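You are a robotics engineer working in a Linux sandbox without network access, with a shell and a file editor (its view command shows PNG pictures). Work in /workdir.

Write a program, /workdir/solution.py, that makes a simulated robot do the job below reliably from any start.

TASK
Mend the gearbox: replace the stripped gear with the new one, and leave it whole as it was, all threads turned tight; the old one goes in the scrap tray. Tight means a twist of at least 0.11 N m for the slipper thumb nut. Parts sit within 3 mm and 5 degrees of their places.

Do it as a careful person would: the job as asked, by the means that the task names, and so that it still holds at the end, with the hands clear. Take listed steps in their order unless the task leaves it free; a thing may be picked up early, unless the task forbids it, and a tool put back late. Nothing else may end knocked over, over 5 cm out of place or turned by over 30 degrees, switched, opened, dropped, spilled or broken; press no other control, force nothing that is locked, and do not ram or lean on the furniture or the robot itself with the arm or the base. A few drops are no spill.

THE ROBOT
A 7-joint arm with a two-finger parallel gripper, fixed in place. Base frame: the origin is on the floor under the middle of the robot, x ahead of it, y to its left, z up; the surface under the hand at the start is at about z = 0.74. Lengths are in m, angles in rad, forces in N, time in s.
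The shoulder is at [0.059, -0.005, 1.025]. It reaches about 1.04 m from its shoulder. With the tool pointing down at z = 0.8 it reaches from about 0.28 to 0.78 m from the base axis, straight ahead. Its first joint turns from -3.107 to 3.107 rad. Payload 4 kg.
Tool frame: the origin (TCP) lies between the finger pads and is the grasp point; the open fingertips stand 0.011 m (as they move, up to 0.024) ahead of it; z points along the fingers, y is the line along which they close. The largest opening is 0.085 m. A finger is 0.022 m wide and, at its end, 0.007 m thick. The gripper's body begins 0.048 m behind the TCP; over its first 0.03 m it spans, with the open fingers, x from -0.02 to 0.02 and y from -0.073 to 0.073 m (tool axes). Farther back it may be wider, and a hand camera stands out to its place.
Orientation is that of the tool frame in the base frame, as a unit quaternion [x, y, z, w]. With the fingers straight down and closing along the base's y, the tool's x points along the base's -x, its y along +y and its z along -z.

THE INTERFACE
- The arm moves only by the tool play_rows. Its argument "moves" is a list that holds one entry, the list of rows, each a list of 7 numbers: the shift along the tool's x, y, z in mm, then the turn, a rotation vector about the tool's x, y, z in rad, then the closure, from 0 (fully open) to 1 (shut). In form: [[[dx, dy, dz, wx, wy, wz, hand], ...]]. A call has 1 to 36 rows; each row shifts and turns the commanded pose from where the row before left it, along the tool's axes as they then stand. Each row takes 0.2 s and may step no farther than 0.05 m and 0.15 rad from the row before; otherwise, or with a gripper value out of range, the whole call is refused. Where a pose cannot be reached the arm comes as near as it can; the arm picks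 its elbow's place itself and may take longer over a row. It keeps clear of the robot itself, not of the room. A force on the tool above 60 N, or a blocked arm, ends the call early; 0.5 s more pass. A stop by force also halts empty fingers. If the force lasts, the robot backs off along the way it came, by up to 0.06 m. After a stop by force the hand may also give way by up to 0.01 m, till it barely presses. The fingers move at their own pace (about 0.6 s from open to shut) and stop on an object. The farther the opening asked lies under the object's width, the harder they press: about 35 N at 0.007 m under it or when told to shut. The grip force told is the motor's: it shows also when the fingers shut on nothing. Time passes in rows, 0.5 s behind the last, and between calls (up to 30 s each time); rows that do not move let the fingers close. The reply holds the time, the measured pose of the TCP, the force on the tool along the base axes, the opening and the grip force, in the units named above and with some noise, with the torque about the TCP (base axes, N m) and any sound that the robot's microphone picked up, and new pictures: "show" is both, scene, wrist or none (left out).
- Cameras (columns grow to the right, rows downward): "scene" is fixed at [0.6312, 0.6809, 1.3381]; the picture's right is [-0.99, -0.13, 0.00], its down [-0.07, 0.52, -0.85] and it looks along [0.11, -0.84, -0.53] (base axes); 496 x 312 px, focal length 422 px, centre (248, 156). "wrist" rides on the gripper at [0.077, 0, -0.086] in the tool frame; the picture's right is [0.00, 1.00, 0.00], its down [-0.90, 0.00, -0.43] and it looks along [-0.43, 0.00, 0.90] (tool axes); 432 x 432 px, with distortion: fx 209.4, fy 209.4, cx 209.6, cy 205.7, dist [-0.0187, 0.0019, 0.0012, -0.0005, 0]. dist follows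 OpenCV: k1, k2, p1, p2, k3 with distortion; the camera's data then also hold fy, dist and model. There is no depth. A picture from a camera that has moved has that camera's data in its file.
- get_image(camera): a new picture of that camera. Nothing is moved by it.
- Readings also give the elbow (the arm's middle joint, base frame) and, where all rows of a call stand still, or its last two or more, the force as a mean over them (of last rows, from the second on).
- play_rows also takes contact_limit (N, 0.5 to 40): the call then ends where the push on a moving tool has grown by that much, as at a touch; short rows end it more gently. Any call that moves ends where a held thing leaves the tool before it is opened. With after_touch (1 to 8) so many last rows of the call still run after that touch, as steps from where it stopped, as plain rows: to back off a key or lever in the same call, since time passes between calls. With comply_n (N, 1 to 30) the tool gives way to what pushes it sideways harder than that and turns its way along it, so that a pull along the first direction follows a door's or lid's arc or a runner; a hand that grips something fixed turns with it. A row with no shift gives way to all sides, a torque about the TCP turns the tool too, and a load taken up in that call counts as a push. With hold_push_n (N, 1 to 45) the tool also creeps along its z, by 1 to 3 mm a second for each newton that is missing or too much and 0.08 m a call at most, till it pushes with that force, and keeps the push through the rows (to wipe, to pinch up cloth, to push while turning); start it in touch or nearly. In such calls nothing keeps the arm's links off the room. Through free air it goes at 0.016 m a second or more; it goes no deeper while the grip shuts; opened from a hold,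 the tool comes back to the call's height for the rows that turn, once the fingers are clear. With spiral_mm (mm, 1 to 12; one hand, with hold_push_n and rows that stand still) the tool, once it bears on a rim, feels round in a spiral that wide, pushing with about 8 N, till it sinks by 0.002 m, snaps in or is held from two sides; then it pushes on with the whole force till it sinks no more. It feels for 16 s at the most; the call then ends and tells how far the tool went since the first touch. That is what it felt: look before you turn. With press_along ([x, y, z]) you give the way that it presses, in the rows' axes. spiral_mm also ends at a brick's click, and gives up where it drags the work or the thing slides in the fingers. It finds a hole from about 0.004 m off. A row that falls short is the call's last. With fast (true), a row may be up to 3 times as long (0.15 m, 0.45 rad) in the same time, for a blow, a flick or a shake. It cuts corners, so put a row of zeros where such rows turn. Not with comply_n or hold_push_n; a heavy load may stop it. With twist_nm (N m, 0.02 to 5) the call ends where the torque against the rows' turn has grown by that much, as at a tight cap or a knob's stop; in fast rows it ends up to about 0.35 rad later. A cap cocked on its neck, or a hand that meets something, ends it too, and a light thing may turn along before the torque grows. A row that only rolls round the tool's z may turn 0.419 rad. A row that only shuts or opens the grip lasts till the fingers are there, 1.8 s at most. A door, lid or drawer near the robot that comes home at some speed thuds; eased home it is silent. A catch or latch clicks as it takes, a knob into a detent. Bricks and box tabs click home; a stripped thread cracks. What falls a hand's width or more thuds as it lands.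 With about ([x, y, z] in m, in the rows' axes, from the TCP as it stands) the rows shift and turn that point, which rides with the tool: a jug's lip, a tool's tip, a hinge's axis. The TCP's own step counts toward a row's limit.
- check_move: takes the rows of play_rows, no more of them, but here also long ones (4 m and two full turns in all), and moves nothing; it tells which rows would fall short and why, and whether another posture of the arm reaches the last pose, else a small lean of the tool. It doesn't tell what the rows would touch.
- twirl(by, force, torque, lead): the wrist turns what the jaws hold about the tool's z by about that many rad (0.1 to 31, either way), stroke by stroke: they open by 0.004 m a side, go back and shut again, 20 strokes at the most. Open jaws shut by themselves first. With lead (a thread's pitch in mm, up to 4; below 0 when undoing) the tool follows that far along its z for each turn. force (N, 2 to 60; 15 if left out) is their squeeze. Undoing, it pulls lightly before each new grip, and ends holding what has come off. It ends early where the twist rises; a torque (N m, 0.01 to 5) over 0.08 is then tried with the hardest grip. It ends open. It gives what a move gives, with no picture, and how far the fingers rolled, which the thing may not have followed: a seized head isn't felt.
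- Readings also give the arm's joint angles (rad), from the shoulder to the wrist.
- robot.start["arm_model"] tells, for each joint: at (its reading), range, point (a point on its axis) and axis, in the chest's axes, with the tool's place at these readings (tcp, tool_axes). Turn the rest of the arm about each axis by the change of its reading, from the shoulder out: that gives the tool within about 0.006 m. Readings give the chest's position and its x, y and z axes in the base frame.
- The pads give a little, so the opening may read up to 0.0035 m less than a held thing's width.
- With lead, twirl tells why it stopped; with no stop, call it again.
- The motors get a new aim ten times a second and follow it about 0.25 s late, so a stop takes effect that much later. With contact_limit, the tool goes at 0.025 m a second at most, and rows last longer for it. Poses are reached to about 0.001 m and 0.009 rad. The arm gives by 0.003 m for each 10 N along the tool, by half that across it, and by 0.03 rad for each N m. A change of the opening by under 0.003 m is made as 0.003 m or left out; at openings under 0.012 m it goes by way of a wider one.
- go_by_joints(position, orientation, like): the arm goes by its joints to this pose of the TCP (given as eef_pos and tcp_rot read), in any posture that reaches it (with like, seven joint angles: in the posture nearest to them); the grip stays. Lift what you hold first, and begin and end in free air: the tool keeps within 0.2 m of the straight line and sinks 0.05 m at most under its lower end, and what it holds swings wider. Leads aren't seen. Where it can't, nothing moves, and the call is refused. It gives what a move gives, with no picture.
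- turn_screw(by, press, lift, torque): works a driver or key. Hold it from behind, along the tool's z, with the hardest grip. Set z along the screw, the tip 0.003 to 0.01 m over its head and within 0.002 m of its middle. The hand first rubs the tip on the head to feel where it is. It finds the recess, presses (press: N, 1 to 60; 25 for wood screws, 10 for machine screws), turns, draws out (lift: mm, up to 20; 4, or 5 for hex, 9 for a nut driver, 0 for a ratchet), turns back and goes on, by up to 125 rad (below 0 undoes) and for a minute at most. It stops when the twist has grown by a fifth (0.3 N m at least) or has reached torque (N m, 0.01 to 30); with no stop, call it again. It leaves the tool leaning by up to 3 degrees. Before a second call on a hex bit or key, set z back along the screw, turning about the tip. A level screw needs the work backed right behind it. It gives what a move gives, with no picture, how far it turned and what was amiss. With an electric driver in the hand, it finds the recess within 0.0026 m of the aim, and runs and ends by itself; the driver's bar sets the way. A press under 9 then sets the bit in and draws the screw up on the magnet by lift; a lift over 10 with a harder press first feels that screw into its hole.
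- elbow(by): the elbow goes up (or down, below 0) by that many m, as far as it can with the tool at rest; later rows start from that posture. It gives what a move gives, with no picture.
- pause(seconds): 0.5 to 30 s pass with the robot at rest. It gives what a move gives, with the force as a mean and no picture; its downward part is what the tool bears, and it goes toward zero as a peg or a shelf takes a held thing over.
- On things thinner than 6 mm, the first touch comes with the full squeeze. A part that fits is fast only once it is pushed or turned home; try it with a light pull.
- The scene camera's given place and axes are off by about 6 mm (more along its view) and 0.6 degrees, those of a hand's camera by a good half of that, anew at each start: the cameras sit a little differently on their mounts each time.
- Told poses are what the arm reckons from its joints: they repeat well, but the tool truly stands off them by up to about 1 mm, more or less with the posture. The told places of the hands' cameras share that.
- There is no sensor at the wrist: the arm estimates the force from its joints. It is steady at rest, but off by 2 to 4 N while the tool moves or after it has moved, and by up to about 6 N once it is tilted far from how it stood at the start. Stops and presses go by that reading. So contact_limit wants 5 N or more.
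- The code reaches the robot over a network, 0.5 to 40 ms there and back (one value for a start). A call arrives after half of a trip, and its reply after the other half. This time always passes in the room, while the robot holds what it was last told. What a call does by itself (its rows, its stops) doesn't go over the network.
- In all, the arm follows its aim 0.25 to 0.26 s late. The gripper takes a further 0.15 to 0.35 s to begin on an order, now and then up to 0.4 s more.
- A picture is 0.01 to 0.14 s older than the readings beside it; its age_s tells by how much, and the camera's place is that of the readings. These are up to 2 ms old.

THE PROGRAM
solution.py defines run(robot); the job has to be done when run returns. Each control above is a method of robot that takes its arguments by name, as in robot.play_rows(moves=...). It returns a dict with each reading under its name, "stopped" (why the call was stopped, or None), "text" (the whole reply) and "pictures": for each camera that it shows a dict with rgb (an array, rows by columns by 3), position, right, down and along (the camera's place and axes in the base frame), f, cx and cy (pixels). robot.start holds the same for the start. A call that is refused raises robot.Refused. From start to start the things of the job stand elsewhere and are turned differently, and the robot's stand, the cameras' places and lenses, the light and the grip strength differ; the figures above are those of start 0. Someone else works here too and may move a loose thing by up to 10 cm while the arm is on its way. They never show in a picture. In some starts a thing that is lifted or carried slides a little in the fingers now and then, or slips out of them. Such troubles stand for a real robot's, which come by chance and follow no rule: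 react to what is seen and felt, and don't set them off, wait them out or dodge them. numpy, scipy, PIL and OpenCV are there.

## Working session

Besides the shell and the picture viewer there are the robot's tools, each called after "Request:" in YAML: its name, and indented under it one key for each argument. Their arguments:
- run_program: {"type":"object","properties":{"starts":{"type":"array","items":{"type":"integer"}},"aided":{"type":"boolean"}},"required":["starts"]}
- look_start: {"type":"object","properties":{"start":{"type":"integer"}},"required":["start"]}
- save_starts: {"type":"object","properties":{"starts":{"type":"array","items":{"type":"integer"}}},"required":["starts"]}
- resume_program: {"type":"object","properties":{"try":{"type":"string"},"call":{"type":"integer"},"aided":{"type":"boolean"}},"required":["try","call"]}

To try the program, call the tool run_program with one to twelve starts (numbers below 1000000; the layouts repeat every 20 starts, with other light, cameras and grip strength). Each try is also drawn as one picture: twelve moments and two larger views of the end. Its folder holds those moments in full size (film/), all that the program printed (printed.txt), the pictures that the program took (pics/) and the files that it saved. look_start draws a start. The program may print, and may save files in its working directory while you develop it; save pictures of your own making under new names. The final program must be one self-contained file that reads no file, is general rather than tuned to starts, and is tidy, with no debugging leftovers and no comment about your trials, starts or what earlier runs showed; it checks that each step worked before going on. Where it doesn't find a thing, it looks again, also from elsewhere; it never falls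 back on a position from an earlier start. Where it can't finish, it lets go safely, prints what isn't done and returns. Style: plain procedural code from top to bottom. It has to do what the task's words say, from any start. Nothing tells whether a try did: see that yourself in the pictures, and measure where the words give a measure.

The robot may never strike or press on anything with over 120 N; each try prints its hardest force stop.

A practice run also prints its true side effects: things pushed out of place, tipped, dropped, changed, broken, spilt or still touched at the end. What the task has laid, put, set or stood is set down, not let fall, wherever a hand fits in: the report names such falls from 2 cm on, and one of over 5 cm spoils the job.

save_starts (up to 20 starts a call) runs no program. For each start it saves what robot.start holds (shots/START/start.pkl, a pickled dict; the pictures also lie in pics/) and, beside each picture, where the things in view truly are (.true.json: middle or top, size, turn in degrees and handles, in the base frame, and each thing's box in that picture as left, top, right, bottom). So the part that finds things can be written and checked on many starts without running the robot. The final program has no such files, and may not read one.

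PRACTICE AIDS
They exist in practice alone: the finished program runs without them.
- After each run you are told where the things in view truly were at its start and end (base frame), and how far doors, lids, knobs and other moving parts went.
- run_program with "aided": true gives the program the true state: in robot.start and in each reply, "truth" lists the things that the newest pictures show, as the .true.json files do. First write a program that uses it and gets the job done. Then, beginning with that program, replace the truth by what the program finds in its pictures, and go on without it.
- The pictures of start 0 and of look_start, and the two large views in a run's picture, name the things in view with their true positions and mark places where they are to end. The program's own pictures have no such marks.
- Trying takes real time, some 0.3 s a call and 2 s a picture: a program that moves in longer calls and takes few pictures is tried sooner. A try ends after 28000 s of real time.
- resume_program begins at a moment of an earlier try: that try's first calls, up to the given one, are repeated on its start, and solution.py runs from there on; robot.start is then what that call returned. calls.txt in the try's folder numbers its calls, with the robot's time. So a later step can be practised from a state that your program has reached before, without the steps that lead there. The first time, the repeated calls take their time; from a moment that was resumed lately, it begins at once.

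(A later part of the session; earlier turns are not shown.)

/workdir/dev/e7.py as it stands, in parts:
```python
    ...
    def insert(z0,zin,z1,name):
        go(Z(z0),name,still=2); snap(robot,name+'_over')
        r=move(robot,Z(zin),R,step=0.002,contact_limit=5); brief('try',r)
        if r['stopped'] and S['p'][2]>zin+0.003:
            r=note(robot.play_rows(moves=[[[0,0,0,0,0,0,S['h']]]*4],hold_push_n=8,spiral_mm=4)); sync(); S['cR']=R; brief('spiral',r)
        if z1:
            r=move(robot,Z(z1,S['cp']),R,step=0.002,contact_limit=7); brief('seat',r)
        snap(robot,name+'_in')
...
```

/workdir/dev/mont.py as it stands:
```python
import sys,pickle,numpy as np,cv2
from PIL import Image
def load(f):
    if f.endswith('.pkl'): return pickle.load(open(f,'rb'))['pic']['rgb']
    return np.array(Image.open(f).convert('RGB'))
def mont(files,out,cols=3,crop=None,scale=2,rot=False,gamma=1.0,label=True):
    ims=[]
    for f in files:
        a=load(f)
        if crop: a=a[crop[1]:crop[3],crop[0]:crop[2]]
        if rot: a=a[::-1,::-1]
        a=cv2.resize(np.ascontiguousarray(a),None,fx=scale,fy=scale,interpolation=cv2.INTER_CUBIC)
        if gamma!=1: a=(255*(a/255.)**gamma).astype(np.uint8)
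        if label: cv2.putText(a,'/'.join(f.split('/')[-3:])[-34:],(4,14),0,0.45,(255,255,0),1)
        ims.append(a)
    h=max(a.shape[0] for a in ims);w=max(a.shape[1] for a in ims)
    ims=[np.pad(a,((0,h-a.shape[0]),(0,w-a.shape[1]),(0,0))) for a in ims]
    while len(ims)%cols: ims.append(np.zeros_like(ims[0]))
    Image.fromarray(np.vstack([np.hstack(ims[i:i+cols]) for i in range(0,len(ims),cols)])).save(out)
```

```bash
cd /workdir; cut -c1-260 runs/011_start3/log.txt
```

```text
#1 go_by_joints survey>find_gearbox>go_by_joints  t 3.8 p [0.5, 0.0002, 1.1] F [0.0, -0.5, -0.3] Tz 0.11 o 0.0853 g 0.0 
#2 pic 000 wrist survey-find_gearbox_ ['new gear [0.725, 0.105, 0.761] -90.0 0', 'plate [0.74, -0.05, 0.823] -90.0 0', 'nut [0.74, -0.05, 0.847] -90.0 0', 'cover [0.74, -0.058, 0.828] -90.0 0', 'old gear [0.74, -0.05, 0.815] -90.0 0']
#5 pic 001 wrist survey-find_gearbox_ ['tray [0.73, -0.235, 0.754] -90.0 0']
#7 pic 002 wrist survey-calibrate_ 
#9 pic 003 wrist survey-calibrate_ ['spring [0.74, -0.05, 0.835] -90.0 0']
#11 pic 004 wrist survey-calibrate_ 
#13 pic 005 wrist survey-calibrate_ 
#15 pic 006 wrist survey-calibrate_ 
#17 pic 007 wrist survey-calibrate_ 
#19 pic 008 wrist survey-calibrate_ 
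#21 pic 009 wrist survey-calibrate_ 
#23 play_rows survey>set_opening  t 36.8 p [0.7396, -0.0505, 0.8898] F [0.3, -0.5, -0.1] Tz 0.05 o 0.0 g 36.2 
#24 play_rows survey>touch_down>move {'contact_limit': 6} t 39.1 p [0.7394, -0.0506, 0.8793] F [-0.7, -1.4, 1.2] Tz 0.21 o 0.0 g 34.6 ['touch']
    touch_down -0.2
#26 play_rows survey>set_opening  t 41.8 p [0.74, -0.05, 0.8898] F [0.0, -0.3, 0.5] Tz -0.07 o 0.0848 g 0.0 
   survey {'table': np.float64(739.8), 'mount': array([ 5.08,  1.53, 10.13,  0.31,  1.01,  0.64]), 'shaft': array([739.64, -49.74])} -90.240750171481
== cover park
#28 play_rows on_gearbox>set_opening  t 44.2 p [0.74, -0.05, 0.8898] F [0.0, -0.3, 0.4] Tz -0.08 o 0.05 g 0.0 
#29 pic 010 wrist on_gearbox_cover 
    on_gearbox True
#30 play_rows take_off>reach_down>set_opening  t 45.4 p [0.74, -0.05, 0.8898] F [0.0, -0.2, 0.4] Tz -0.07 o 0.0448 g 0.1 
#31 play_rows take_off>reach_down>move {'contact_limit': 8} t 47.9 p [0.7397, -0.0502, 0.8612] F [0.8, -0.3, 0.7] Tz 0.08 o 0.0448 g 0.0 
#32 play_rows take_off>grip>set_opening  t 49.7 p [0.74, -0.0502, 0.8616] F [0.7, -0.8, 0.3] Tz 0.06 o 0.0268 g 44.5 
   ahead 0.46 turn -180.0
#33 play_rows take_off>move  t 52.4 p [0.7399, -0.0501, 0.9249] F [-0.6, -1.2, 0.1] Tz 0.0 o 0.0268 g 44.6 ['heard: pop']
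#35 pic 011 wrist park-free_spot_cover ['cover [0.74, -0.058, 0.892] -90.0 0']
    free_spot [605.  -38.5]
#40 play_rows park>set_down>touch_down>move {'contact_limit': 6} t 62.9 p [0.6047, -0.0389, 0.8003] F [-0.1, -1.0, 1.6] Tz 0.12 o 0.0268 g 45.0 ['touch']
    touch_down 0.5
#41 play_rows park>set_down>release>set_opening  t 64.0 p [0.6047, -0.0388, 0.8002] F [0.2, -1.1, 1.2] Tz 0.14 o 0.0448 g 0.0 
== nut park
#46 play_rows on_gearbox>set_opening  t 71.3 p [0.7396, -0.0502, 0.89] F [-0.3, 0.2, -0.1] Tz 0.17 o 0.0496 g 0.2 
#47 pic 012 wrist on_gearbox_nut ['cover [0.605, -0.046, 0.767] -90.0 0']
    on_gearbox True
#49 play_rows take_off>undo_nut>reach_for_nut>reach_down>set_opening  t 73.5 p [0.7395, -0.0502, 0.8899] F [-0.5, 0.4, -0.2] Tz 0.2 o 0.0328 g 0.1 
#50 play_rows take_off>undo_nut>reach_for_nut>reach_down>move {'contact_limit': 8} t 75.6 p [0.7398, -0.0501, 0.8669] F [-0.2, -0.2, 0.0] Tz 0.22 o 0.0328 g 0.0 
#51 twirl take_off>undo_nut>twirl {'by': -13, 'lead': -0.8, 'force': 30} t 136.3 p [0.7401, -0.0501, 0.8703] F [-0.6, -0.1, 0.4] Tz 0.07 o 0.0296 g 0.0 ['fingers rolled: -13.003', 'strokes: 5']
#53 go_by_joints take_off>undo_nut>reach_for_nut>travel>regain_pose>go_by_joints  t 148.6 p [0.7394, -0.05, 0.9246] F [-0.6, 0.3, -0.7] Tz -0.09 o 0.0296 g 0.0 
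#55 play_rows take_off>undo_nut>reach_for_nut>reach_down>set_opening  t 151.2 p [0.7391, -0.0499, 0.8901] F [0.6, -0.8, -0.3] Tz 0.06 o 0.0328 g 0.0 
#56 play_rows take_off>undo_nut>reach_for_nut>reach_down>move {'contact_limit': 8} t 153.3 p [0.74, -0.0497, 0.8684] F [-0.8, -0.9, 0.4] Tz 0.14 o 0.0328 g 0.0 
#57 twirl take_off>undo_nut>twirl {'by': -13, 'lead': -0.8, 'force': 30} t 213.9 p [0.7401, -0.0502, 0.8697] F [0.3, -1.3, 0.0] Tz 0.05 o 0.0304 g 0.0 ['fingers rolled: -13.003', 'strokes: 5']
#59 go_by_joints take_off>undo_nut>reach_for_nut>travel>regain_pose>go_by_joints  t 226.3 p [0.7404, -0.0496, 0.9261] F [0.3, -0.1, 1.1] Tz 0.03 o 0.0304 g 0.1 
#61 play_rows take_off>undo_nut>reach_for_nut>reach_down>set_opening  t 228.8 p [0.7389, -0.0497, 0.8897] F [0.1, 0.7, 0.5] Tz 0.11 o 0.0332 g 0.1 
#62 play_rows take_off>undo_nut>reach_for_nut>reach_down>move {'contact_limit': 8} t 230.8 p [0.7395, -0.0499, 0.8707] F [-0.1, -1.1, -0.5] Tz 0.1 o 0.0332 g 0.1 
#63 twirl take_off>undo_nut>twirl {'by': -13, 'lead': -0.8, 'force': 30} t 289.1 p [0.7403, -0.0505, 0.8783] F [-0.3, -0.3, -0.1] Tz 0.02 o 0.0192 g 45.0 ['fingers rolled: -13.003', 'strokes: 5', 'stopped: it has come off its thread and is still held']
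#65 go_by_joints take_off>move>regain_pose>go_by_joints  t 301.3 p [0.74, -0.0507, 0.9248] F [0.6, 0.4, -1.0] Tz 0.0 o 0.0192 g 44.6 
#68 pic 013 wrist park-free_spot_nut ['nut [0.74, -0.05, 0.904] 133.0 0']
    free_spot [ 590. -136.]
#73 play_rows park>set_down>touch_down>move {'contact_limit': 6} t 313.3 p [0.5896, -0.1363, 0.7664] F [0.2, -0.9, 0.4] Tz 0.08 o 0.0192 g 45.1 ['touch']
    touch_down 1.1
#74 play_rows park>set_down>release>set_opening  t 314.4 p [0.5895, -0.1363, 0.7663] F [0.4, -0.8, -0.3] Tz 0.08 o 0.0332 g 0.0 
== spring park
#79 play_rows on_gearbox>set_opening  t 322.5 p [0.7398, -0.0498, 0.8894] F [0.4, -1.1, 0.0] Tz -0.08 o 0.0504 g 0.0 
#80 pic 014 wrist on_gearbox_spring ['nut [0.589, -0.136, 0.745] 133.0 0']
    on_gearbox True
#81 play_rows take_off>reach_down>set_opening  t 323.6 p [0.7398, -0.0498, 0.8894] F [0.4, -1.1, 0.0] Tz -0.07 o 0.0284 g 0.1 
#82 play_rows take_off>reach_down>move {'contact_limit': 8} t 326.3 p [0.7395, -0.05, 0.8554] F [0.3, -1.7, 0.2] Tz 0.08 o 0.0284 g 0.1 
#83 play_rows take_off>grip>set_opening  t 327.5 p [0.7396, -0.05, 0.8555] F [0.2, -1.7, 0.3] Tz 0.08 o 0.012 g 26.5 
   ahead 0.26 turn -180.0
#86 pic 015 wrist park-free_spot_spring ['spring [0.74, -0.05, 0.905] -90.0 0']
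    free_spot [603.5  56. ]
#91 play_rows park>set_down>touch_down>move {'contact_limit': 6} t 341.2 p [0.6035, 0.0554, 0.7666] F [0.0, -1.5, 0.0] Tz 0.13 o 0.012 g 26.4 ['touch']
    touch_down -0.2
#92 play_rows park>set_down>release>set_opening  t 342.3 p [0.6035, 0.0554, 0.7666] F [0.3, -1.5, -0.7] Tz 0.14 o 0.0284 g 0.0 
== plate park
#97 play_rows on_gearbox>set_opening  t 350.3 p [0.7396, -0.0499, 0.8893] F [-0.8, -0.6, 0.0] Tz 0.16 o 0.0504 g 0.2 
#98 pic 016 wrist on_gearbox_plate ['spring [0.603, 0.055, 0.746] -90.0 0']
    on_gearbox True
#99 play_rows take_off>reach_down>set_opening  t 351.5 p [0.7396, -0.0499, 0.8893] F [-0.9, -0.5, -0.1] Tz 0.16 o 0.0304 g 0.0 
#100 play_rows take_off>reach_down>move {'contact_limit': 8} t 354.6 p [0.7396, -0.05, 0.8467] F [-0.3, -0.4, 0.0] Tz 0.04 o 0.0304 g 0.1 
#101 play_rows take_off>grip>set_opening  t 355.7 p [0.7398, -0.05, 0.8469] F [0.8, -1.1, -0.1] Tz -0.03 o 0.0159 g 44.8 
   ahead 0.26 turn -180.0
#104 pic 017 wrist park-free_spot_plate ['plate [0.739, -0.05, 0.902] -90.0 0']
    free_spot [ 525.5 -106. ]
#109 play_rows park>set_down>touch_down>move {'contact_limit': 6} t 370.1 p [0.5249, -0.1065, 0.7687] F [-0.8, -0.1, 0.1] Tz 0.13 o 0.0159 g 44.4 ['touch']
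    touch_down -0.1
#110 play_rows park>set_down>release>set_opening  t 371.2 p [0.525, -0.1065, 0.7687] F [-0.5, -0.1, -0.4] Tz 0.13 o 0.0304 g 0.0 
== old gear scrap
#115 play_rows on_gearbox>set_opening  t 379.8 p [0.7393, -0.0497, 0.8897] F [-0.1, 0.6, 0.8] Tz 0.16 o 0.0564 g 0.1 
#116 pic 018 wrist on_gearbox_oldgear ['plate [0.525, -0.106, 0.745] -90.0 0']
    on_gearbox True
#117 play_rows take_off>reach_down>set_opening  t 380.6 p [0.7393, -0.0497, 0.8896] F [-0.1, 0.5, 0.8] Tz 0.16 o 0.0564 g 0.1 
#118 play_rows take_off>reach_down>move {'contact_limit': 8} t 384.5 p [0.7394, -0.0498, 0.8325] F [-0.4, -0.6, 1.0] Tz 0.23 o 0.0564 g 0.0 
#119 play_rows take_off>grip>set_opening  t 386.3 p [0.7396, -0.0499, 0.8329] F [-0.1, -0.8, 0.9] Tz 0.21 o 0.0432 g 45.0 
   ahead 0.16 turn -180.0
#122 pic 019 wrist locate-candidates_oldgear ['old gear [0.74, -0.05, 0.947] -90.0 1']
#123 pic 020 scene locate-candidates_oldgear 
#127 pic 021 wrist locate-inspect_oldgear ['old gear [0.742, -0.163, 0.907] -90.0 2']
#131 pic 022 wrist locate-inspect_oldgear ['old gear [0.731, -0.158, 0.907] -90.0 0']
   inspect tray {'xy': array([ 731., -235.]), 'foot': np.float64(0.0), 'heading': np.float64(-90.25)}
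#135 play_rows scrap>set_down>touch_down>move {'contact_limit': 6} t 407.1 p [0.7316, -0.2356, 0.7663] F [0.3, -0.4, 0.4] Tz 0.17 o 0.0432 g 45.0 ['touch']
    touch_down 1.0
#136 play_rows scrap>set_down>release>set_opening  t 408.2 p [0.7316, -0.2356, 0.7662] F [0.3, -0.6, -0.1] Tz 0.16 o 0.05 g 0.1 
#141 pic 023 wrist locate-inspect_oldgear ['old gear [0.732, -0.235, 0.747] -90.0 0']
   inspect tray {'xy': array([ 731., -235.]), 'foot': np.float64(0.0), 'heading': np.float64(-90.25)}
#142 pic 024 wrist scrap_oldgear 
== new gear put_on
#146 play_rows on_gearbox>set_opening  t 419.4 p [0.7399, -0.0493, 0.8902] F [-1.1, -0.6, -1.0] Tz 0.04 o 0.056 g 0.0 
#147 pic 025 wrist on_gearbox_newgear 
    on_gearbox False
#149 pic 026 wrist locate-candidates_newgear 
#150 pic 027 scene locate-candidates_newgear 
#154 pic 028 wrist locate-inspect_newgear 
#158 pic 029 wrist locate-inspect_newgear 
   inspect new gear {'xy': array([724.33, 108.09]), 'foot': np.float64(0.0), 'heading': np.float64(-90.25)}
    roomiest_yaw 1566.6
#162 play_rows pick_up>reach_down>set_opening  t 438.5 p [0.7247, 0.1082, 0.8029] F [0.1, -0.6, -1.1] Tz 0.09 o 0.056 g 0.1 
#163 play_rows pick_up>reach_down>move {'contact_limit': 8} t 441.7 p [0.7252, 0.1082, 0.7655] F [-1.5, 0.0, 3.0] Tz 0.14 o 0.056 g 0.4 
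#164 play_rows pick_up>grip>set_opening  t 443.9 p [0.7254, 0.1087, 0.7682] F [0.2, 1.1, 6.0] Tz -0.03 o 0.0428 g 45.0 
   ahead -0.62 turn -180.0
#168 play_rows put_on>touch_down>move {'contact_limit': 6} t 454.9 p [0.7409, -0.0487, 0.8604] F [-1.1, 0.5, 0.5] Tz 0.25 o 0.0428 g 44.8 ['touch']
#169 play_rows put_on>touch_down>move {'contact_limit': 6} t 456.3 p [0.741, -0.0491, 0.8604] F [-0.4, 0.4, 0.6] Tz 0.05 o 0.0428 g 44.8 ['touch']
    touch_down 27.6
#170 play_rows put_on {'hold_push_n': 8, 'spiral_mm': 4} t 464.7 p [0.7397, -0.0459, 0.8259] F [-0.1, -0.4, 0.4] Tz 0.14 o 0.0428 g 44.6 ['the tool went since the first touch: [-0.0012, 0.0034, -0.0343]', 'stopped in row 4: it sank and bears again, or is held 
#172 go_by_joints park>free_spot>travel>regain_pose>go_by_joints  t 468.7 p [0.7407, -0.0462, 0.9245] F [-0.9, 0.4, 0.0] Tz -0.04 o 0.0428 g 44.6 
#174 pic 030 wrist park-free_spot_newgear ['new gear [0.74, -0.054, 0.918] -90.0 0']
    free_spot [530.   42.5]
#179 play_rows park>set_down>touch_down>move {'contact_limit': 6} t 480.3 p [0.5299, 0.0432, 0.7622] F [-0.3, -1.0, 0.1] Tz 0.13 o 0.0428 g 45.0 ['touch']
    touch_down 0.9
#180 play_rows park>set_down>release>set_opening  t 481.2 p [0.5299, 0.0431, 0.7622] F [0.0, -1.0, -0.4] Tz 0.11 o 0.0564 g 0.0 
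#185 play_rows on_gearbox>set_opening  t 489.0 p [0.74, -0.0501, 0.8899] F [-0.1, 0.7, 1.0] Tz 0.09 o 0.0564 g 0.1 
#186 pic 031 wrist on_gearbox_newgear ['new gear [0.53, 0.039, 0.743] -90.0 0']
    on_gearbox False
#190 pic 032 wrist locate-inspect_newgear 
   inspect new gear {'xy': array([529.92,  39.46]), 'foot': np.float64(0.0), 'heading': np.float64(-90.25)}
    roomiest_yaw 1566.6
#194 play_rows pick_up>reach_down>set_opening  t 501.3 p [0.5297, 0.0391, 0.8035] F [0.7, -0.4, 1.2] Tz 0.08 o 0.0564 g 0.0 
#195 play_rows pick_up>reach_down>move {'contact_limit': 8} t 504.4 p [0.5294, 0.0388, 0.7639] F [0.6, 1.0, -0.5] Tz 0.06 o 0.0564 g 0.0 
#196 play_rows pick_up>grip>set_opening  t 506.2 p [0.5295, 0.0388, 0.764] F [0.2, 0.5, -1.2] Tz 0.09 o 0.0432 g 44.5 
   ahead 0.67 turn -180.0
#200 play_rows put_on>touch_down>move {'contact_limit': 6} t 520.4 p [0.7397, -0.0506, 0.8352] F [0.1, 0.6, 0.6] Tz 0.12 o 0.0432 g 44.9 ['touch']
#201 play_rows put_on>touch_down>move {'contact_limit': 6} t 521.8 p [0.7397, -0.0506, 0.8352] F [0.2, 0.6, 0.5] Tz 0.14 o 0.0432 g 44.8 ['touch']
    touch_down 2.4
#202 play_rows put_on {'hold_push_n': 8, 'spiral_mm': 4} t 538.9 p [0.7406, -0.0508, 0.8352] F [-5.9, 0.8, 9.2] Tz -0.06 o 0.0432 g 44.6 ['the tool went since the first touch: [0.0009, -0.0003, -0.0001]']
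#203 play_rows put_on>release>set_opening  t 540.4 p [0.7404, -0.0511, 0.8352] F [-0.2, -0.3, 0.2] Tz -0.02 o 0.0555 g 0.1 
#205 go_by_joints put_on>on_gearbox>travel>regain_pose>go_by_joints  t 544.1 p [0.7414, -0.0517, 0.9188] F [0.0, -1.1, -0.9] Tz -0.07 o 0.056 g 0.1 
#207 play_rows put_on>on_gearbox>set_opening  t 546.1 p [0.7398, -0.0497, 0.8899] F [-0.4, 0.9, 0.6] Tz 0.14 o 0.0555 g 0.1 
#208 pic 033 wrist put_on-on_gearbox_newgear ['new gear [0.74, -0.05, 0.815] -90.0 0']
    on_gearbox True
== plate put_on
#210 play_rows on_gearbox>set_opening  t 548.2 p [0.7397, -0.0497, 0.8898] F [0.0, 0.0, 0.3] Tz 0.14 o 0.0496 g 0.0 
#211 pic 034 wrist on_gearbox_plate 
    on_gearbox False
#215 pic 035 wrist locate-inspect_plate 
   inspect plate {'xy': array([ 525.14, -106.32]), 'foot': np.float64(0.0), 'heading': np.float64(-90.25)}
    roomiest_yaw 1566.6
#219 play_rows pick_up>reach_down>set_opening  t 560.5 p [0.5244, -0.1065, 0.8085] F [0.0, 0.5, -0.6] Tz -0.01 o 0.0296 g 0.0 
#220 play_rows pick_up>reach_down>move {'contact_limit': 8} t 563.4 p [0.5249, -0.1061, 0.7687] F [-0.1, -0.8, 1.2] Tz 0.1 o 0.0296 g 0.0 
#221 play_rows pick_up>grip>set_opening  t 564.7 p [0.525, -0.1061, 0.7688] F [-1.2, -0.2, 0.0] Tz 0.06 o 0.0159 g 45.1 
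   ahead -0.22 turn -180.0
#225 play_rows put_on>touch_down>move {'contact_limit': 6} t 578.1 p [0.7397, -0.0503, 0.8467] F [0.3, 0.0, 1.1] Tz 0.14 o 0.0159 g 45.1 ['touch']
    touch_down -0.1
#226 play_rows put_on>release>set_opening  t 579.2 p [0.7396, -0.0503, 0.8465] F [0.1, -0.1, 0.3] Tz 0.14 o 0.0304 g 0.1 
#228 play_rows put_on>on_gearbox>set_opening  t 581.9 p [0.7391, -0.0511, 0.89] F [-0.2, 0.5, 0.1] Tz -0.03 o 0.0504 g 0.0 
#229 pic 036 wrist put_on-on_gearbox_plate ['plate [0.74, -0.05, 0.823] -90.0 0']
    on_gearbox True
== spring put_on
#231 play_rows on_gearbox>set_opening  t 583.7 p [0.7391, -0.0511, 0.8898] F [-0.4, 0.6, 0.2] Tz -0.04 o 0.0504 g 0.0 
#232 pic 037 wrist on_gearbox_spring 
    on_gearbox False
#236 pic 038 wrist locate-inspect_spring 
   inspect spring {'xy': array([603.34,  55.67]), 'foot': np.float64(0.0), 'heading': np.float64(-90.25)}
    roomiest_yaw 1566.6
#240 play_rows pick_up>reach_down>set_opening  t 595.9 p [0.6026, 0.0549, 0.8062] F [-1.3, -0.4, -0.7] Tz 0.01 o 0.0284 g 0.1 
#241 play_rows pick_up>reach_down>move {'contact_limit': 8} t 598.8 p [0.6025, 0.0543, 0.7659] F [-0.2, -0.2, -1.0] Tz 0.04 o 0.0281 g 0.0 
#242 play_rows pick_up>grip>set_opening  t 600.9 p [0.6025, 0.0543, 0.766] F [0.1, -0.4, -0.9] Tz 0.08 o 0.012 g 26.3 
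   ahead 1.37 turn -180.0
#246 play_rows put_on>touch_down>move {'contact_limit': 6} t 613.1 p [0.7391, -0.052, 0.8535] F [0.6, -0.8, 0.4] Tz 0.07 o 0.012 g 26.4 ['touch']
    touch_down -2.3
#247 play_rows put_on>release>set_opening  t 614.2 p [0.7391, -0.052, 0.8534] F [0.9, -0.7, -0.2] Tz 0.06 o 0.0284 g 0.1 
#249 play_rows put_on>on_gearbox>set_opening  t 616.7 p [0.7385, -0.0512, 0.8898] F [0.1, -0.1, 0.2] Tz 0.0 o 0.0504 g 0.1 
#250 pic 039 wrist put_on-on_gearbox_spring ['spring [0.739, -0.051, 0.835] -90.0 0']
    on_gearbox True
== nut put_on
#252 play_rows on_gearbox>set_opening  t 618.5 p [0.7386, -0.0513, 0.8898] F [0.1, -0.1, 0.2] Tz -0.01 o 0.0504 g 0.1 
#253 pic 040 wrist on_gearbox_nut 
    on_gearbox False
#257 pic 041 wrist locate-inspect_nut 
   inspect nut {'xy': array([ 589.07, -135.82]), 'foot': np.float64(0.0), 'heading': np.float64(-90.25)}
    roomiest_yaw 1566.6
#261 play_rows pick_up>reach_down>set_opening  t 630.4 p [0.588, -0.1377, 0.8047] F [1.0, 0.5, 0.0] Tz -0.02 o 0.0332 g 0.0 
#262 play_rows pick_up>reach_down>move {'contact_limit': 8} t 633.5 p [0.5882, -0.1376, 0.7652] F [0.1, 0.0, -0.2] Tz -0.05 o 0.0332 g 0.1 
#263 play_rows pick_up>grip>set_opening  t 634.6 p [0.5882, -0.1376, 0.7651] F [0.2, 0.1, 0.0] Tz -0.04 o 0.0192 g 44.9 
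   ahead 1.78 turn -180.0
#267 play_rows put_on>touch_down>move {'contact_limit': 6} t 645.0 p [0.7399, -0.052, 0.8712] F [0.3, 0.5, 0.6] Tz 0.06 o 0.0192 g 45.4 ['touch']
    touch_down -0.8
#268 twirl put_on>tighten_nut>twirl {'by': 13, 'lead': 0.8, 'force': 30, 'torque': 0.22} t 703.7 p [0.74, -0.0496, 0.87] F [-0.1, -0.4, -0.6] Tz 0.02 o 0.0291 g 0.1 ['fingers rolled: 13.003', 'strokes: 5']
#270 go_by_joints put_on>tighten_nut>reach_for_nut>travel>regain_pose>go_by_joints  t 707.5 p [0.739, -0.0486, 0.9247] F [0.3, -1.1, -0.9] Tz 0.04 o 0.0291 g 0.1 
#272 play_rows put_on>tighten_nut>reach_for_nut>reach_down>set_opening  t 710.1 p [0.7394, -0.05, 0.8894] F [0.5, -0.7, 0.1] Tz 0.08 o 0.0332 g 0.1 
#273 play_rows put_on>tighten_nut>reach_for_nut>reach_down>move {'contact_limit': 8} t 712.0 p [0.7396, -0.0499, 0.8701] F [0.2, 0.1, -0.5] Tz -0.02 o 0.0332 g 0.1 
#274 twirl put_on>tighten_nut>twirl {'by': 13, 'lead': 0.8, 'force': 30, 'torque': 0.22} t 772.0 p [0.7398, -0.05, 0.8679] F [-0.8, -0.1, 0.3] Tz 0.04 o 0.0291 g 0.1 ['fingers rolled: 13.003', 'strokes: 5']
#276 go_by_joints put_on>tighten_nut>reach_for_nut>travel>regain_pose>go_by_joints  t 776.1 p [0.7395, -0.0496, 0.9249] F [0.1, -0.3, -1.2] Tz 0.03 o 0.0291 g 0.1 
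#278 play_rows put_on>tighten_nut>reach_for_nut>reach_down>set_opening  t 778.6 p [0.7395, -0.0501, 0.8891] F [1.2, 0.5, -0.5] Tz 0.04 o 0.0332 g 0.0 
#279 play_rows put_on>tighten_nut>reach_for_nut>reach_down>move {'contact_limit': 8} t 780.8 p [0.7394, -0.0498, 0.8686] F [0.4, -0.1, 0.5] Tz -0.03 o 0.0332 g 0.1 
#280 twirl put_on>tighten_nut>twirl {'by': 13, 'lead': 0.8, 'force': 30, 'torque': 0.22} t 847.2 p [0.7399, -0.0504, 0.8677] F [-1.4, 0.1, 0.7] Tz 0.03 o 0.0291 g 0.0 ['fingers rolled: 11.903', 'strokes: 6', 'stopped: the twist at the wrist rose to the torque 
#282 go_by_joints put_on>tighten_nut>reach_for_nut>travel>regain_pose>go_by_joints  t 854.0 p [0.7398, -0.05, 0.9249] F [0.6, -0.7, 0.2] Tz 0.05 o 0.0291 g 0.1 
#284 play_rows put_on>tighten_nut>reach_for_nut>reach_down>set_opening  t 856.5 p [0.7392, -0.0498, 0.8903] F [0.8, -0.2, -0.5] Tz 0.03 o 0.0332 g 0.0 
#285 play_rows put_on>tighten_nut>reach_for_nut>reach_down>move {'contact_limit': 8} t 858.6 p [0.7397, -0.0499, 0.8668] F [-0.6, 0.3, 0.0] Tz 0.16 o 0.0332 g 0.0 
#286 twirl put_on>tighten_nut>twirl {'by': 13, 'lead': 0.8, 'force': 30, 'torque': 0.22} t 870.2 p [0.7401, -0.0498, 0.8671] F [0.8, 0.4, 0.0] Tz 0.07 o 0.0291 g 0.0 ['fingers rolled: 0.035', 'strokes: 2', 'stopped: the twist at the wrist rose to the torque as
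#287 play_rows put_on>release>set_opening  t 871.4 p [0.7401, -0.0498, 0.8671] F [0.8, 0.5, 0.1] Tz 0.05 o 0.0332 g 0.0 
#289 go_by_joints put_on>on_gearbox>travel>regain_pose>go_by_joints  t 874.6 p [0.7401, -0.0504, 0.9245] F [0.8, 0.2, -0.7] Tz 0.04 o 0.0332 g 0.0 
#291 play_rows put_on>on_gearbox>set_opening  t 877.0 p [0.7393, -0.0497, 0.8899] F [-0.1, -0.3, 0.3] Tz 0.08 o 0.0504 g 0.0 
#292 pic 042 wrist put_on-on_gearbox_nut ['nut [0.74, -0.05, 0.847] 98.0 0']
    on_gearbox True
== cover put_on
#294 play_rows on_gearbox>set_opening  t 878.9 p [0.7393, -0.0497, 0.8899] F [0.0, -0.4, 0.3] Tz 0.08 o 0.0504 g 0.0 
#295 pic 043 wrist on_gearbox_cover 
    on_gearbox False
#299 pic 044 wrist locate-inspect_cover 
   inspect cover {'xy': array([604.2 , -37.31]), 'foot': np.float64(0.0), 'heading': np.float64(282.38)}
    roomiest_yaw 1786.5
#303 play_rows pick_up>reach_down>set_opening  t 892.3 p [0.6041, -0.0372, 0.8396] F [-0.3, -0.9, 0.1] Tz 0.1 o 0.0452 g 0.1 
#304 play_rows pick_up>reach_down>move {'contact_limit': 8} t 895.2 p [0.6043, -0.0371, 0.7995] F [0.4, -0.2, 0.9] Tz 0.15 o 0.0452 g 0.1 
#305 play_rows pick_up>grip>set_opening  t 896.8 p [0.6043, -0.0371, 0.7998] F [0.0, -0.9, 1.1] Tz 0.11 o 0.024 g 44.7 
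   ahead -0.18 turn 180.0
#309 play_rows put_on>touch_down>move {'contact_limit': 6} t 910.2 p [0.7402, -0.0496, 0.8637] F [-0.5, -0.9, 0.4] Tz 0.12 o 0.0268 g 44.4 ['touch']
    touch_down 1.4
#310 play_rows put_on>snap_cover {'hold_push_n': 28} t 913.1 p [0.7406, -0.0489, 0.8628] F [-8.0, 1.6, 27.7] Tz 0.11 o 0.0268 g 45.0 
#311 play_rows put_on>snap_cover {'hold_push_n': 33} t 916.0 p [0.7406, -0.0489, 0.8574] F [-9.4, 1.7, 31.6] Tz 0.06 o 0.0268 g 44.4 
#313 go_by_joints park>free_spot>travel>regain_pose>go_by_joints  t 919.2 p [0.7401, -0.0495, 0.8991] F [-0.3, -0.7, -0.6] Tz -0.04 o 0.0268 g 44.2 
#315 pic 045 wrist park-free_spot_cover ['cover [0.738, -0.059, 0.898] -101.0 1']
    free_spot [605.  -38.5]
#320 play_rows park>set_down>touch_down>move {'contact_limit': 6} t 930.5 p [0.6048, -0.0386, 0.7943] F [-0.2, -1.7, 3.9] Tz 0.03 o 0.0268 g 44.6 
    touch_down -5.5
#321 play_rows park>set_down>release>set_opening  t 931.8 p [0.6051, -0.0388, 0.792] F [1.1, 0.6, -0.4] Tz 0.01 o 0.0448 g 0.1 
#326 play_rows on_gearbox>set_opening  t 939.3 p [0.7398, -0.0499, 0.89] F [0.3, -0.1, -1.0] Tz 0.09 o 0.0496 g 0.0 
#327 pic 046 wrist on_gearbox_cover ['cover [0.603, -0.048, 0.767] -101.0 0']
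    on_gearbox False
#331 pic 047 wrist locate-inspect_cover 
   inspect cover {'xy': array([604.05, -39.29]), 'foot': np.float64(0.0), 'heading': np.float64(267.4)}
    roomiest_yaw 1525.0
#335 play_rows pick_up>reach_down>set_opening  t 952.6 p [0.6035, -0.0394, 0.8391] F [0.4, 0.1, -0.1] Tz 0.03 o 0.0448 g 0.0 
#336 play_rows pick_up>reach_down>move {'contact_limit': 8} t 955.5 p [0.6041, -0.0393, 0.7996] F [1.0, -0.1, -0.4] Tz 0.1 o 0.0448 g 0.1 
#337 play_rows pick_up>grip>set_opening  t 957.3 p [0.6043, -0.0392, 0.8001] F [1.2, -0.1, 0.9] Tz 0.03 o 0.024 g 44.4 
   ahead -0.10 turn 180.0
#341 play_rows put_on>touch_down>move {'contact_limit': 6} t 970.2 p [0.74, -0.0493, 0.8641] F [0.3, 1.1, 0.2] Tz 0.12 o 0.0268 g 44.5 ['touch']
    touch_down 1.8
#342 play_rows put_on>snap_cover {'hold_push_n': 28} t 973.1 p [0.7405, -0.0481, 0.8627] F [-8.3, 2.5, 27.3] Tz 0.12 o 0.0268 g 44.5 
#343 play_rows put_on>snap_cover {'hold_push_n': 33} t 976.0 p [0.7409, -0.0487, 0.8573] F [-10.2, 1.8, 31.8] Tz 0.05 o 0.0268 g 44.3 
#345 go_by_joints park>free_spot>travel>regain_pose>go_by_joints  t 979.1 p [0.7411, -0.0501, 0.8984] F [0.5, -0.2, 0.3] Tz -0.07 o 0.0268 g 44.9 
#347 pic 048 wrist park-free_spot_cover ['cover [0.739, -0.059, 0.897] -99.0 1']
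    free_spot [605.  -38.5]
#352 play_rows park>set_down>touch_down>move {'contact_limit': 6} t 990.4 p [0.6047, -0.039, 0.7948] F [-1.0, -1.0, 4.4] Tz 0.11 o 0.0268 g 44.9 
    touch_down -5.0
#353 play_rows park>set_down>release>set_opening  t 991.9 p [0.6045, -0.0389, 0.7948] F [0.8, 0.0, -0.6] Tz 0.07 o 0.0448 g 0.1 
#358 play_rows on_gearbox>set_opening  t 999.6 p [0.739, -0.0499, 0.8898] F [0.4, -0.7, -0.2] Tz 0.19 o 0.0496 g 0.1 
#359 pic 049 wrist on_gearbox_cover ['cover [0.603, -0.048, 0.767] -99.0 0']
    on_gearbox False
#363 pic 050 wrist locate-inspect_cover 
   inspect cover {'xy': array([603.69, -38.71]), 'foot': np.float64(0.0), 'heading': np.float64(268.59)}
    roomiest_yaw 1545.8
#367 play_rows pick_up>reach_down>set_opening  t 1013.1 p [0.6033, -0.039, 0.8395] F [1.4, -0.1, -0.3] Tz 0.09 o 0.0448 g 0.1 
#368 play_rows pick_up>reach_down>move {'contact_limit': 8} t 1016.0 p [0.6037, -0.0392, 0.7996] F [-0.2, 0.3, 0.9] Tz 0.0 o 0.0448 g 0.1 
#369 play_rows pick_up>grip>set_opening  t 1018.0 p [0.6038, -0.0392, 0.7997] F [0.2, 0.6, 0.4] Tz -0.04 o 0.024 g 45.0 
   ahead 0.49 turn 180.0
#373 play_rows put_on>touch_down>move {'contact_limit': 6} t 1031.2 p [0.7401, -0.0494, 0.8633] F [-0.1, 0.1, 1.6] Tz 0.12 o 0.0268 g 44.2 ['touch']
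    touch_down 1.0
#374 play_rows put_on>snap_cover {'hold_push_n': 28} t 1034.2 p [0.7402, -0.0486, 0.862] F [-7.5, 1.6, 28.1] Tz 0.06 o 0.0268 g 45.0 
#375 play_rows put_on>snap_cover {'hold_push_n': 33} t 1037.1 p [0.7403, -0.0485, 0.8582] F [-10.2, 1.8, 31.7] Tz 0.11 o 0.0268 g 44.6 
#377 go_by_joints park>free_spot>travel>regain_pose>go_by_joints  t 1040.9 p [0.74, -0.051, 0.8998] F [0.1, 0.2, -0.1] Tz 0.09 o 0.0268 g 44.7 
#379 pic 051 wrist park-free_spot_cover ['cover [0.738, -0.058, 0.897] -98.0 2']
    free_spot [605.  -38.5]
#384 play_rows park>set_down>touch_down>move {'contact_limit': 6} t 1052.8 p [0.605, -0.0383, 0.7962] F [0.5, 0.0, 1.3] Tz 0.11 o 0.0268 g 45.0 ['touch']
    touch_down -3.6
#385 play_rows park>set_down>release>set_opening  t 1054.3 p [0.605, -0.0383, 0.7962] F [0.8, 0.1, 0.8] Tz 0.11 o 0.0448 g 0.2 
#390 play_rows on_gearbox>set_opening  t 1061.8 p [0.7403, -0.0496, 0.8892] F [0.0, 0.2, 0.6] Tz -0.19 o 0.0496 g 0.1 
#391 pic 052 wrist on_gearbox_cover ['cover [0.603, -0.047, 0.767] -98.0 0']
    on_gearbox False
#395 pic 053 wrist locate-inspect_cover 
   inspect cover {'xy': array([604.24, -38.45]), 'foot': np.float64(0.0), 'heading': np.float64(269.65)}
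    roomiest_yaw 1564.3
#399 play_rows pick_up>reach_down>set_opening  t 1074.9 p [0.6045, -0.0387, 0.8391] F [1.4, 0.1, 0.2] Tz 0.08 o 0.0448 g 0.0 
#400 play_rows pick_up>reach_down>move {'contact_limit': 8} t 1077.8 p [0.6045, -0.0386, 0.7992] F [0.3, 1.0, -0.1] Tz 0.03 o 0.0448 g 0.0 
#401 play_rows pick_up>grip>set_opening  t 1079.7 p [0.6047, -0.0387, 0.7997] F [0.4, 0.6, 1.2] Tz 0.04 o 0.024 g 44.5 
   ahead 0.24 turn 180.0
#405 play_rows put_on>touch_down>move {'contact_limit': 6} t 1092.8 p [0.7405, -0.0491, 0.863] F [0.3, 0.2, 0.1] Tz 0.13 o 0.0268 g 44.7 ['touch']
    touch_down 0.7
#406 play_rows put_on>snap_cover {'hold_push_n': 28} t 1095.7 p [0.7412, -0.0482, 0.8621] F [-8.0, 2.0, 28.1] Tz 0.03 o 0.0268 g 44.6 
#407 play_rows put_on>snap_cover {'hold_push_n': 33} t 1098.6 p [0.7411, -0.0486, 0.8583] F [-9.1, 1.7, 32.4] Tz 0.07 o 0.0268 g 45.0 
#409 go_by_joints park>free_spot>travel>regain_pose>go_by_joints  t 1101.7 p [0.7404, -0.0502, 0.8982] F [-0.4, -0.3, -0.6] Tz 0.12 o 0.0268 g 44.5 
#411 pic 054 wrist park-free_spot_cover ['cover [0.738, -0.059, 0.897] -98.0 2']
    free_spot [605.  -38.5]
#416 play_rows park>set_down>touch_down>move {'contact_limit': 6} t 1112.8 p [0.605, -0.0386, 0.7963] F [0.5, 0.8, 0.9] Tz 0.1 o 0.0268 g 44.3 ['touch']
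    touch_down -3.5
#417 play_rows park>set_down>release>set_opening  t 1113.9 p [0.605, -0.0386, 0.7962] F [0.8, 0.8, 0.5] Tz 0.09 o 0.0448 g 0.1 
#422 play_rows on_gearbox>set_opening  t 1121.4 p [0.7399, -0.05, 0.8896] F [1.4, 0.6, 0.6] Tz -0.02 o 0.0496 g 0.0 
#423 pic 055 wrist on_gearbox_cover ['cover [0.604, -0.048, 0.767] -98.0 0']
    on_gearbox False
#427 pic 056 wrist locate-inspect_cover 
   inspect cover {'xy': array([604.45, -39.22]), 'foot': np.float64(0.0), 'heading': np.float64(258.28)}
    roomiest_yaw 1365.9
#431 play_rows pick_up>reach_down>set_opening  t 1134.9 p [0.6049, -0.0395, 0.8393] F [0.4, -0.8, 1.0] Tz 0.13 o 0.0448 g 0.1 
#432 play_rows pick_up>reach_down>move {'contact_limit': 8} t 1137.8 p [0.6046, -0.04, 0.7991] F [0.2, 0.6, -0.3] Tz 0.13 o 0.0448 g 0.0 
#433 play_rows pick_up>grip>set_opening  t 1139.5 p [0.6049, -0.04, 0.7995] F [-0.1, 0.8, 1.0] Tz 0.1 o 0.024 g 45.3 
   ahead 0.67 turn 180.0
#437 play_rows put_on>touch_down>move {'contact_limit': 6} t 1153.0 p [0.7398, -0.0501, 0.8622] F [1.0, 0.5, 0.4] Tz 0.16 o 0.0268 g 44.5 ['touch']
    touch_down -0.1
#438 play_rows put_on>snap_cover {'hold_push_n': 28} t 1156.0 p [0.7399, -0.0498, 0.8601] F [-10.2, 1.4, 28.3] Tz 0.04 o 0.0268 g 45.5 ['heard: snap']
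#439 play_rows put_on>release>set_opening  t 1157.9 p [0.7398, -0.0499, 0.86] F [0.1, 0.5, -0.6] Tz 0.17 o 0.0448 g 0.0 
#441 go_by_joints put_on>on_gearbox>travel>regain_pose>go_by_joints  t 1161.0 p [0.7409, -0.0497, 0.9021] F [1.4, 0.6, -0.1] Tz 0.01 o 0.0448 g 0.1 
#443 play_rows put_on>on_gearbox>set_opening  t 1163.2 p [0.7393, -0.0494, 0.8898] F [-0.1, 0.5, -1.1] Tz 0.28 o 0.0496 g 0.1 
#444 pic 057 wrist put_on-on_gearbox_cover ['cover [0.74, -0.058, 0.828] -87.0 0']
    on_gearbox True
```

```bash
cd /workdir; python - <<'E'
import sys; sys.path.insert(0,'dev')
from mont import mont
import glob
d='runs/011_start3/'
f=lambda n: glob.glob(d+'%03d_*.pkl'%n)[0]
mont([f(28),f(29),f(44),f(47)],'m1.png',2,scale=1.6)
E
grep -n "new gear put_on" -A40 runs/011_start0/log.txt | cut -c1-230 | head -70
```

```text
97:== new gear put_on
98-#146 play_rows on_gearbox>set_opening  t 421.1 p [0.7403, -0.0005, 0.8898] F [-0.6, 0.2, 1.0] Tz 0.17 o 0.0562 g 0.1 
99-#147 pic 025 wrist on_gearbox_newgear 
100-    on_gearbox False
101-#149 pic 026 wrist locate-candidates_newgear 
102-#150 pic 027 scene locate-candidates_newgear 
103-#154 pic 028 wrist locate-inspect_newgear 
104-#158 pic 029 wrist locate-inspect_newgear 
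105-   inspect new gear {'xy': array([724.71, 158.42]), 'foot': np.float64(0.0), 'heading': np.float64(-89.66)}
106-    roomiest_yaw 1576.9
107-#162 play_rows pick_up>reach_down>set_opening  t 440.5 p [0.7248, 0.1584, 0.8036] F [0.8, 0.4, 1.1] Tz 0.05 o 0.0562 g 0.0 
108-#163 play_rows pick_up>reach_down>move {'contact_limit': 8} t 443.7 p [0.7245, 0.1587, 0.7659] F [-1.3, 0.0, 5.3] Tz 0.03 o 0.0565 g 1.3 
109-#164 play_rows pick_up>grip>set_opening  t 445.5 p [0.7259, 0.1596, 0.7685] F [-1.1, 1.0, 7.4] Tz -0.07 o 0.0428 g 34.7 
110-   ahead -1.18 turn -180.0
111-#168 play_rows put_on>touch_down>move {'contact_limit': 6} t 456.7 p [0.7415, 0.0013, 0.8605] F [1.3, -0.4, -0.4] Tz 0.12 o 0.0428 g 34.3 ['touch']
112-#169 play_rows put_on>touch_down>move {'contact_limit': 6} t 458.1 p [0.7415, 0.0013, 0.8605] F [1.0, -0.4, -0.4] Tz 0.13 o 0.0428 g 35.1 ['touch']
113-    touch_down 27.2
114-#170 play_rows put_on {'hold_push_n': 8, 'spiral_mm': 4} t 463.9 p [0.7404, 0.0036, 0.8263] F [0.4, 0.0, 0.1] Tz 0.13 o 0.0428 g 34.2 ['the tool went since the first touch: [-0.0007, 0.0026, -0.0343]', 'stopped in row 4: it sa
115-#172 go_by_joints park>free_spot>travel>regain_pose>go_by_joints  t 468.0 p [0.7403, 0.0036, 0.924] F [0.9, 1.4, -0.3] Tz -0.01 o 0.0428 g 34.5 
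116-#174 pic 030 wrist park-free_spot_newgear ['new gear [0.74, -0.004, 0.918] -90.0 0']
117-    free_spot [494.    0.5]
118-#179 play_rows park>set_down>touch_down>move {'contact_limit': 6} t 480.0 p [0.4938, 0.0006, 0.7626] F [0.8, 0.3, 0.9] Tz 0.18 o 0.0428 g 34.7 ['touch']
119-    touch_down 0.8
120-#180 play_rows park>set_down>release>set_opening  t 481.1 p [0.4937, 0.0007, 0.7626] F [0.9, 0.3, 0.7] Tz 0.15 o 0.0569 g 0.1 
121-#185 play_rows on_gearbox>set_opening  t 489.3 p [0.7401, -0.0002, 0.8902] F [-0.4, 0.6, 0.6] Tz 0.05 o 0.0569 g 0.0 
122-#186 pic 031 wrist on_gearbox_newgear ['new gear [0.493, -0.003, 0.743] -90.0 0']
123-    on_gearbox False
124-#190 pic 032 wrist locate-inspect_newgear 
125-   inspect new gear {'xy': array([494.26,  -3.41]), 'foot': np.float64(0.0), 'heading': np.float64(-89.66)}
126-    roomiest_yaw 1707.8
127-#194 play_rows pick_up>reach_down>set_opening  t 501.9 p [0.4944, -0.003, 0.8037] F [0.8, 0.9, -1.0] Tz -0.03 o 0.0569 g 0.2 
128-#195 play_rows pick_up>reach_down>move {'contact_limit': 8} t 505.0 p [0.4941, -0.0034, 0.764] F [0.0, 1.8, -0.1] Tz 0.07 o 0.0565 g 0.0 
129-#196 play_rows pick_up>grip>set_opening  t 506.9 p [0.4941, -0.0034, 0.764] F [0.1, 1.8, 0.0] Tz 0.07 o 0.0428 g 35.0 
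130-   ahead -0.03 turn -187.5
131-#200 play_rows put_on>touch_down>move {'contact_limit': 6} t 521.6 p [0.7404, -0.0001, 0.8355] F [1.3, 0.2, 0.0] Tz 0.08 o 0.0428 g 35.0 ['touch']
132-#201 play_rows put_on>touch_down>move {'contact_limit': 6} t 523.1 p [0.7405, -0.0001, 0.8355] F [1.2, 0.2, -0.3] Tz 0.04 o 0.0428 g 34.7 ['touch']
133-    touch_down 2.2
134-#202 play_rows put_on {'hold_push_n': 8, 'spiral_mm': 4} t 540.2 p [0.7398, -0.0004, 0.8359] F [8.4, 0.4, 5.1] Tz -0.09 o 0.0428 g 34.6 ['the tool went since the first touch: [-0.001, -0.0004, 0.0003]']
135-#204 go_by_joints park>free_spot>travel>regain_pose>go_by_joints  t 544.2 p [0.7355, -0.0025, 0.9179] F [0.3, 0.0, -0.1] Tz 0.01 o 0.0428 g 34.8 
136-#208 pic 033 wrist park-free_spot_newgear ['new gear [0.74, 0.0, 0.905] -98.0 1']
137-    free_spot [494.    0.5]
```

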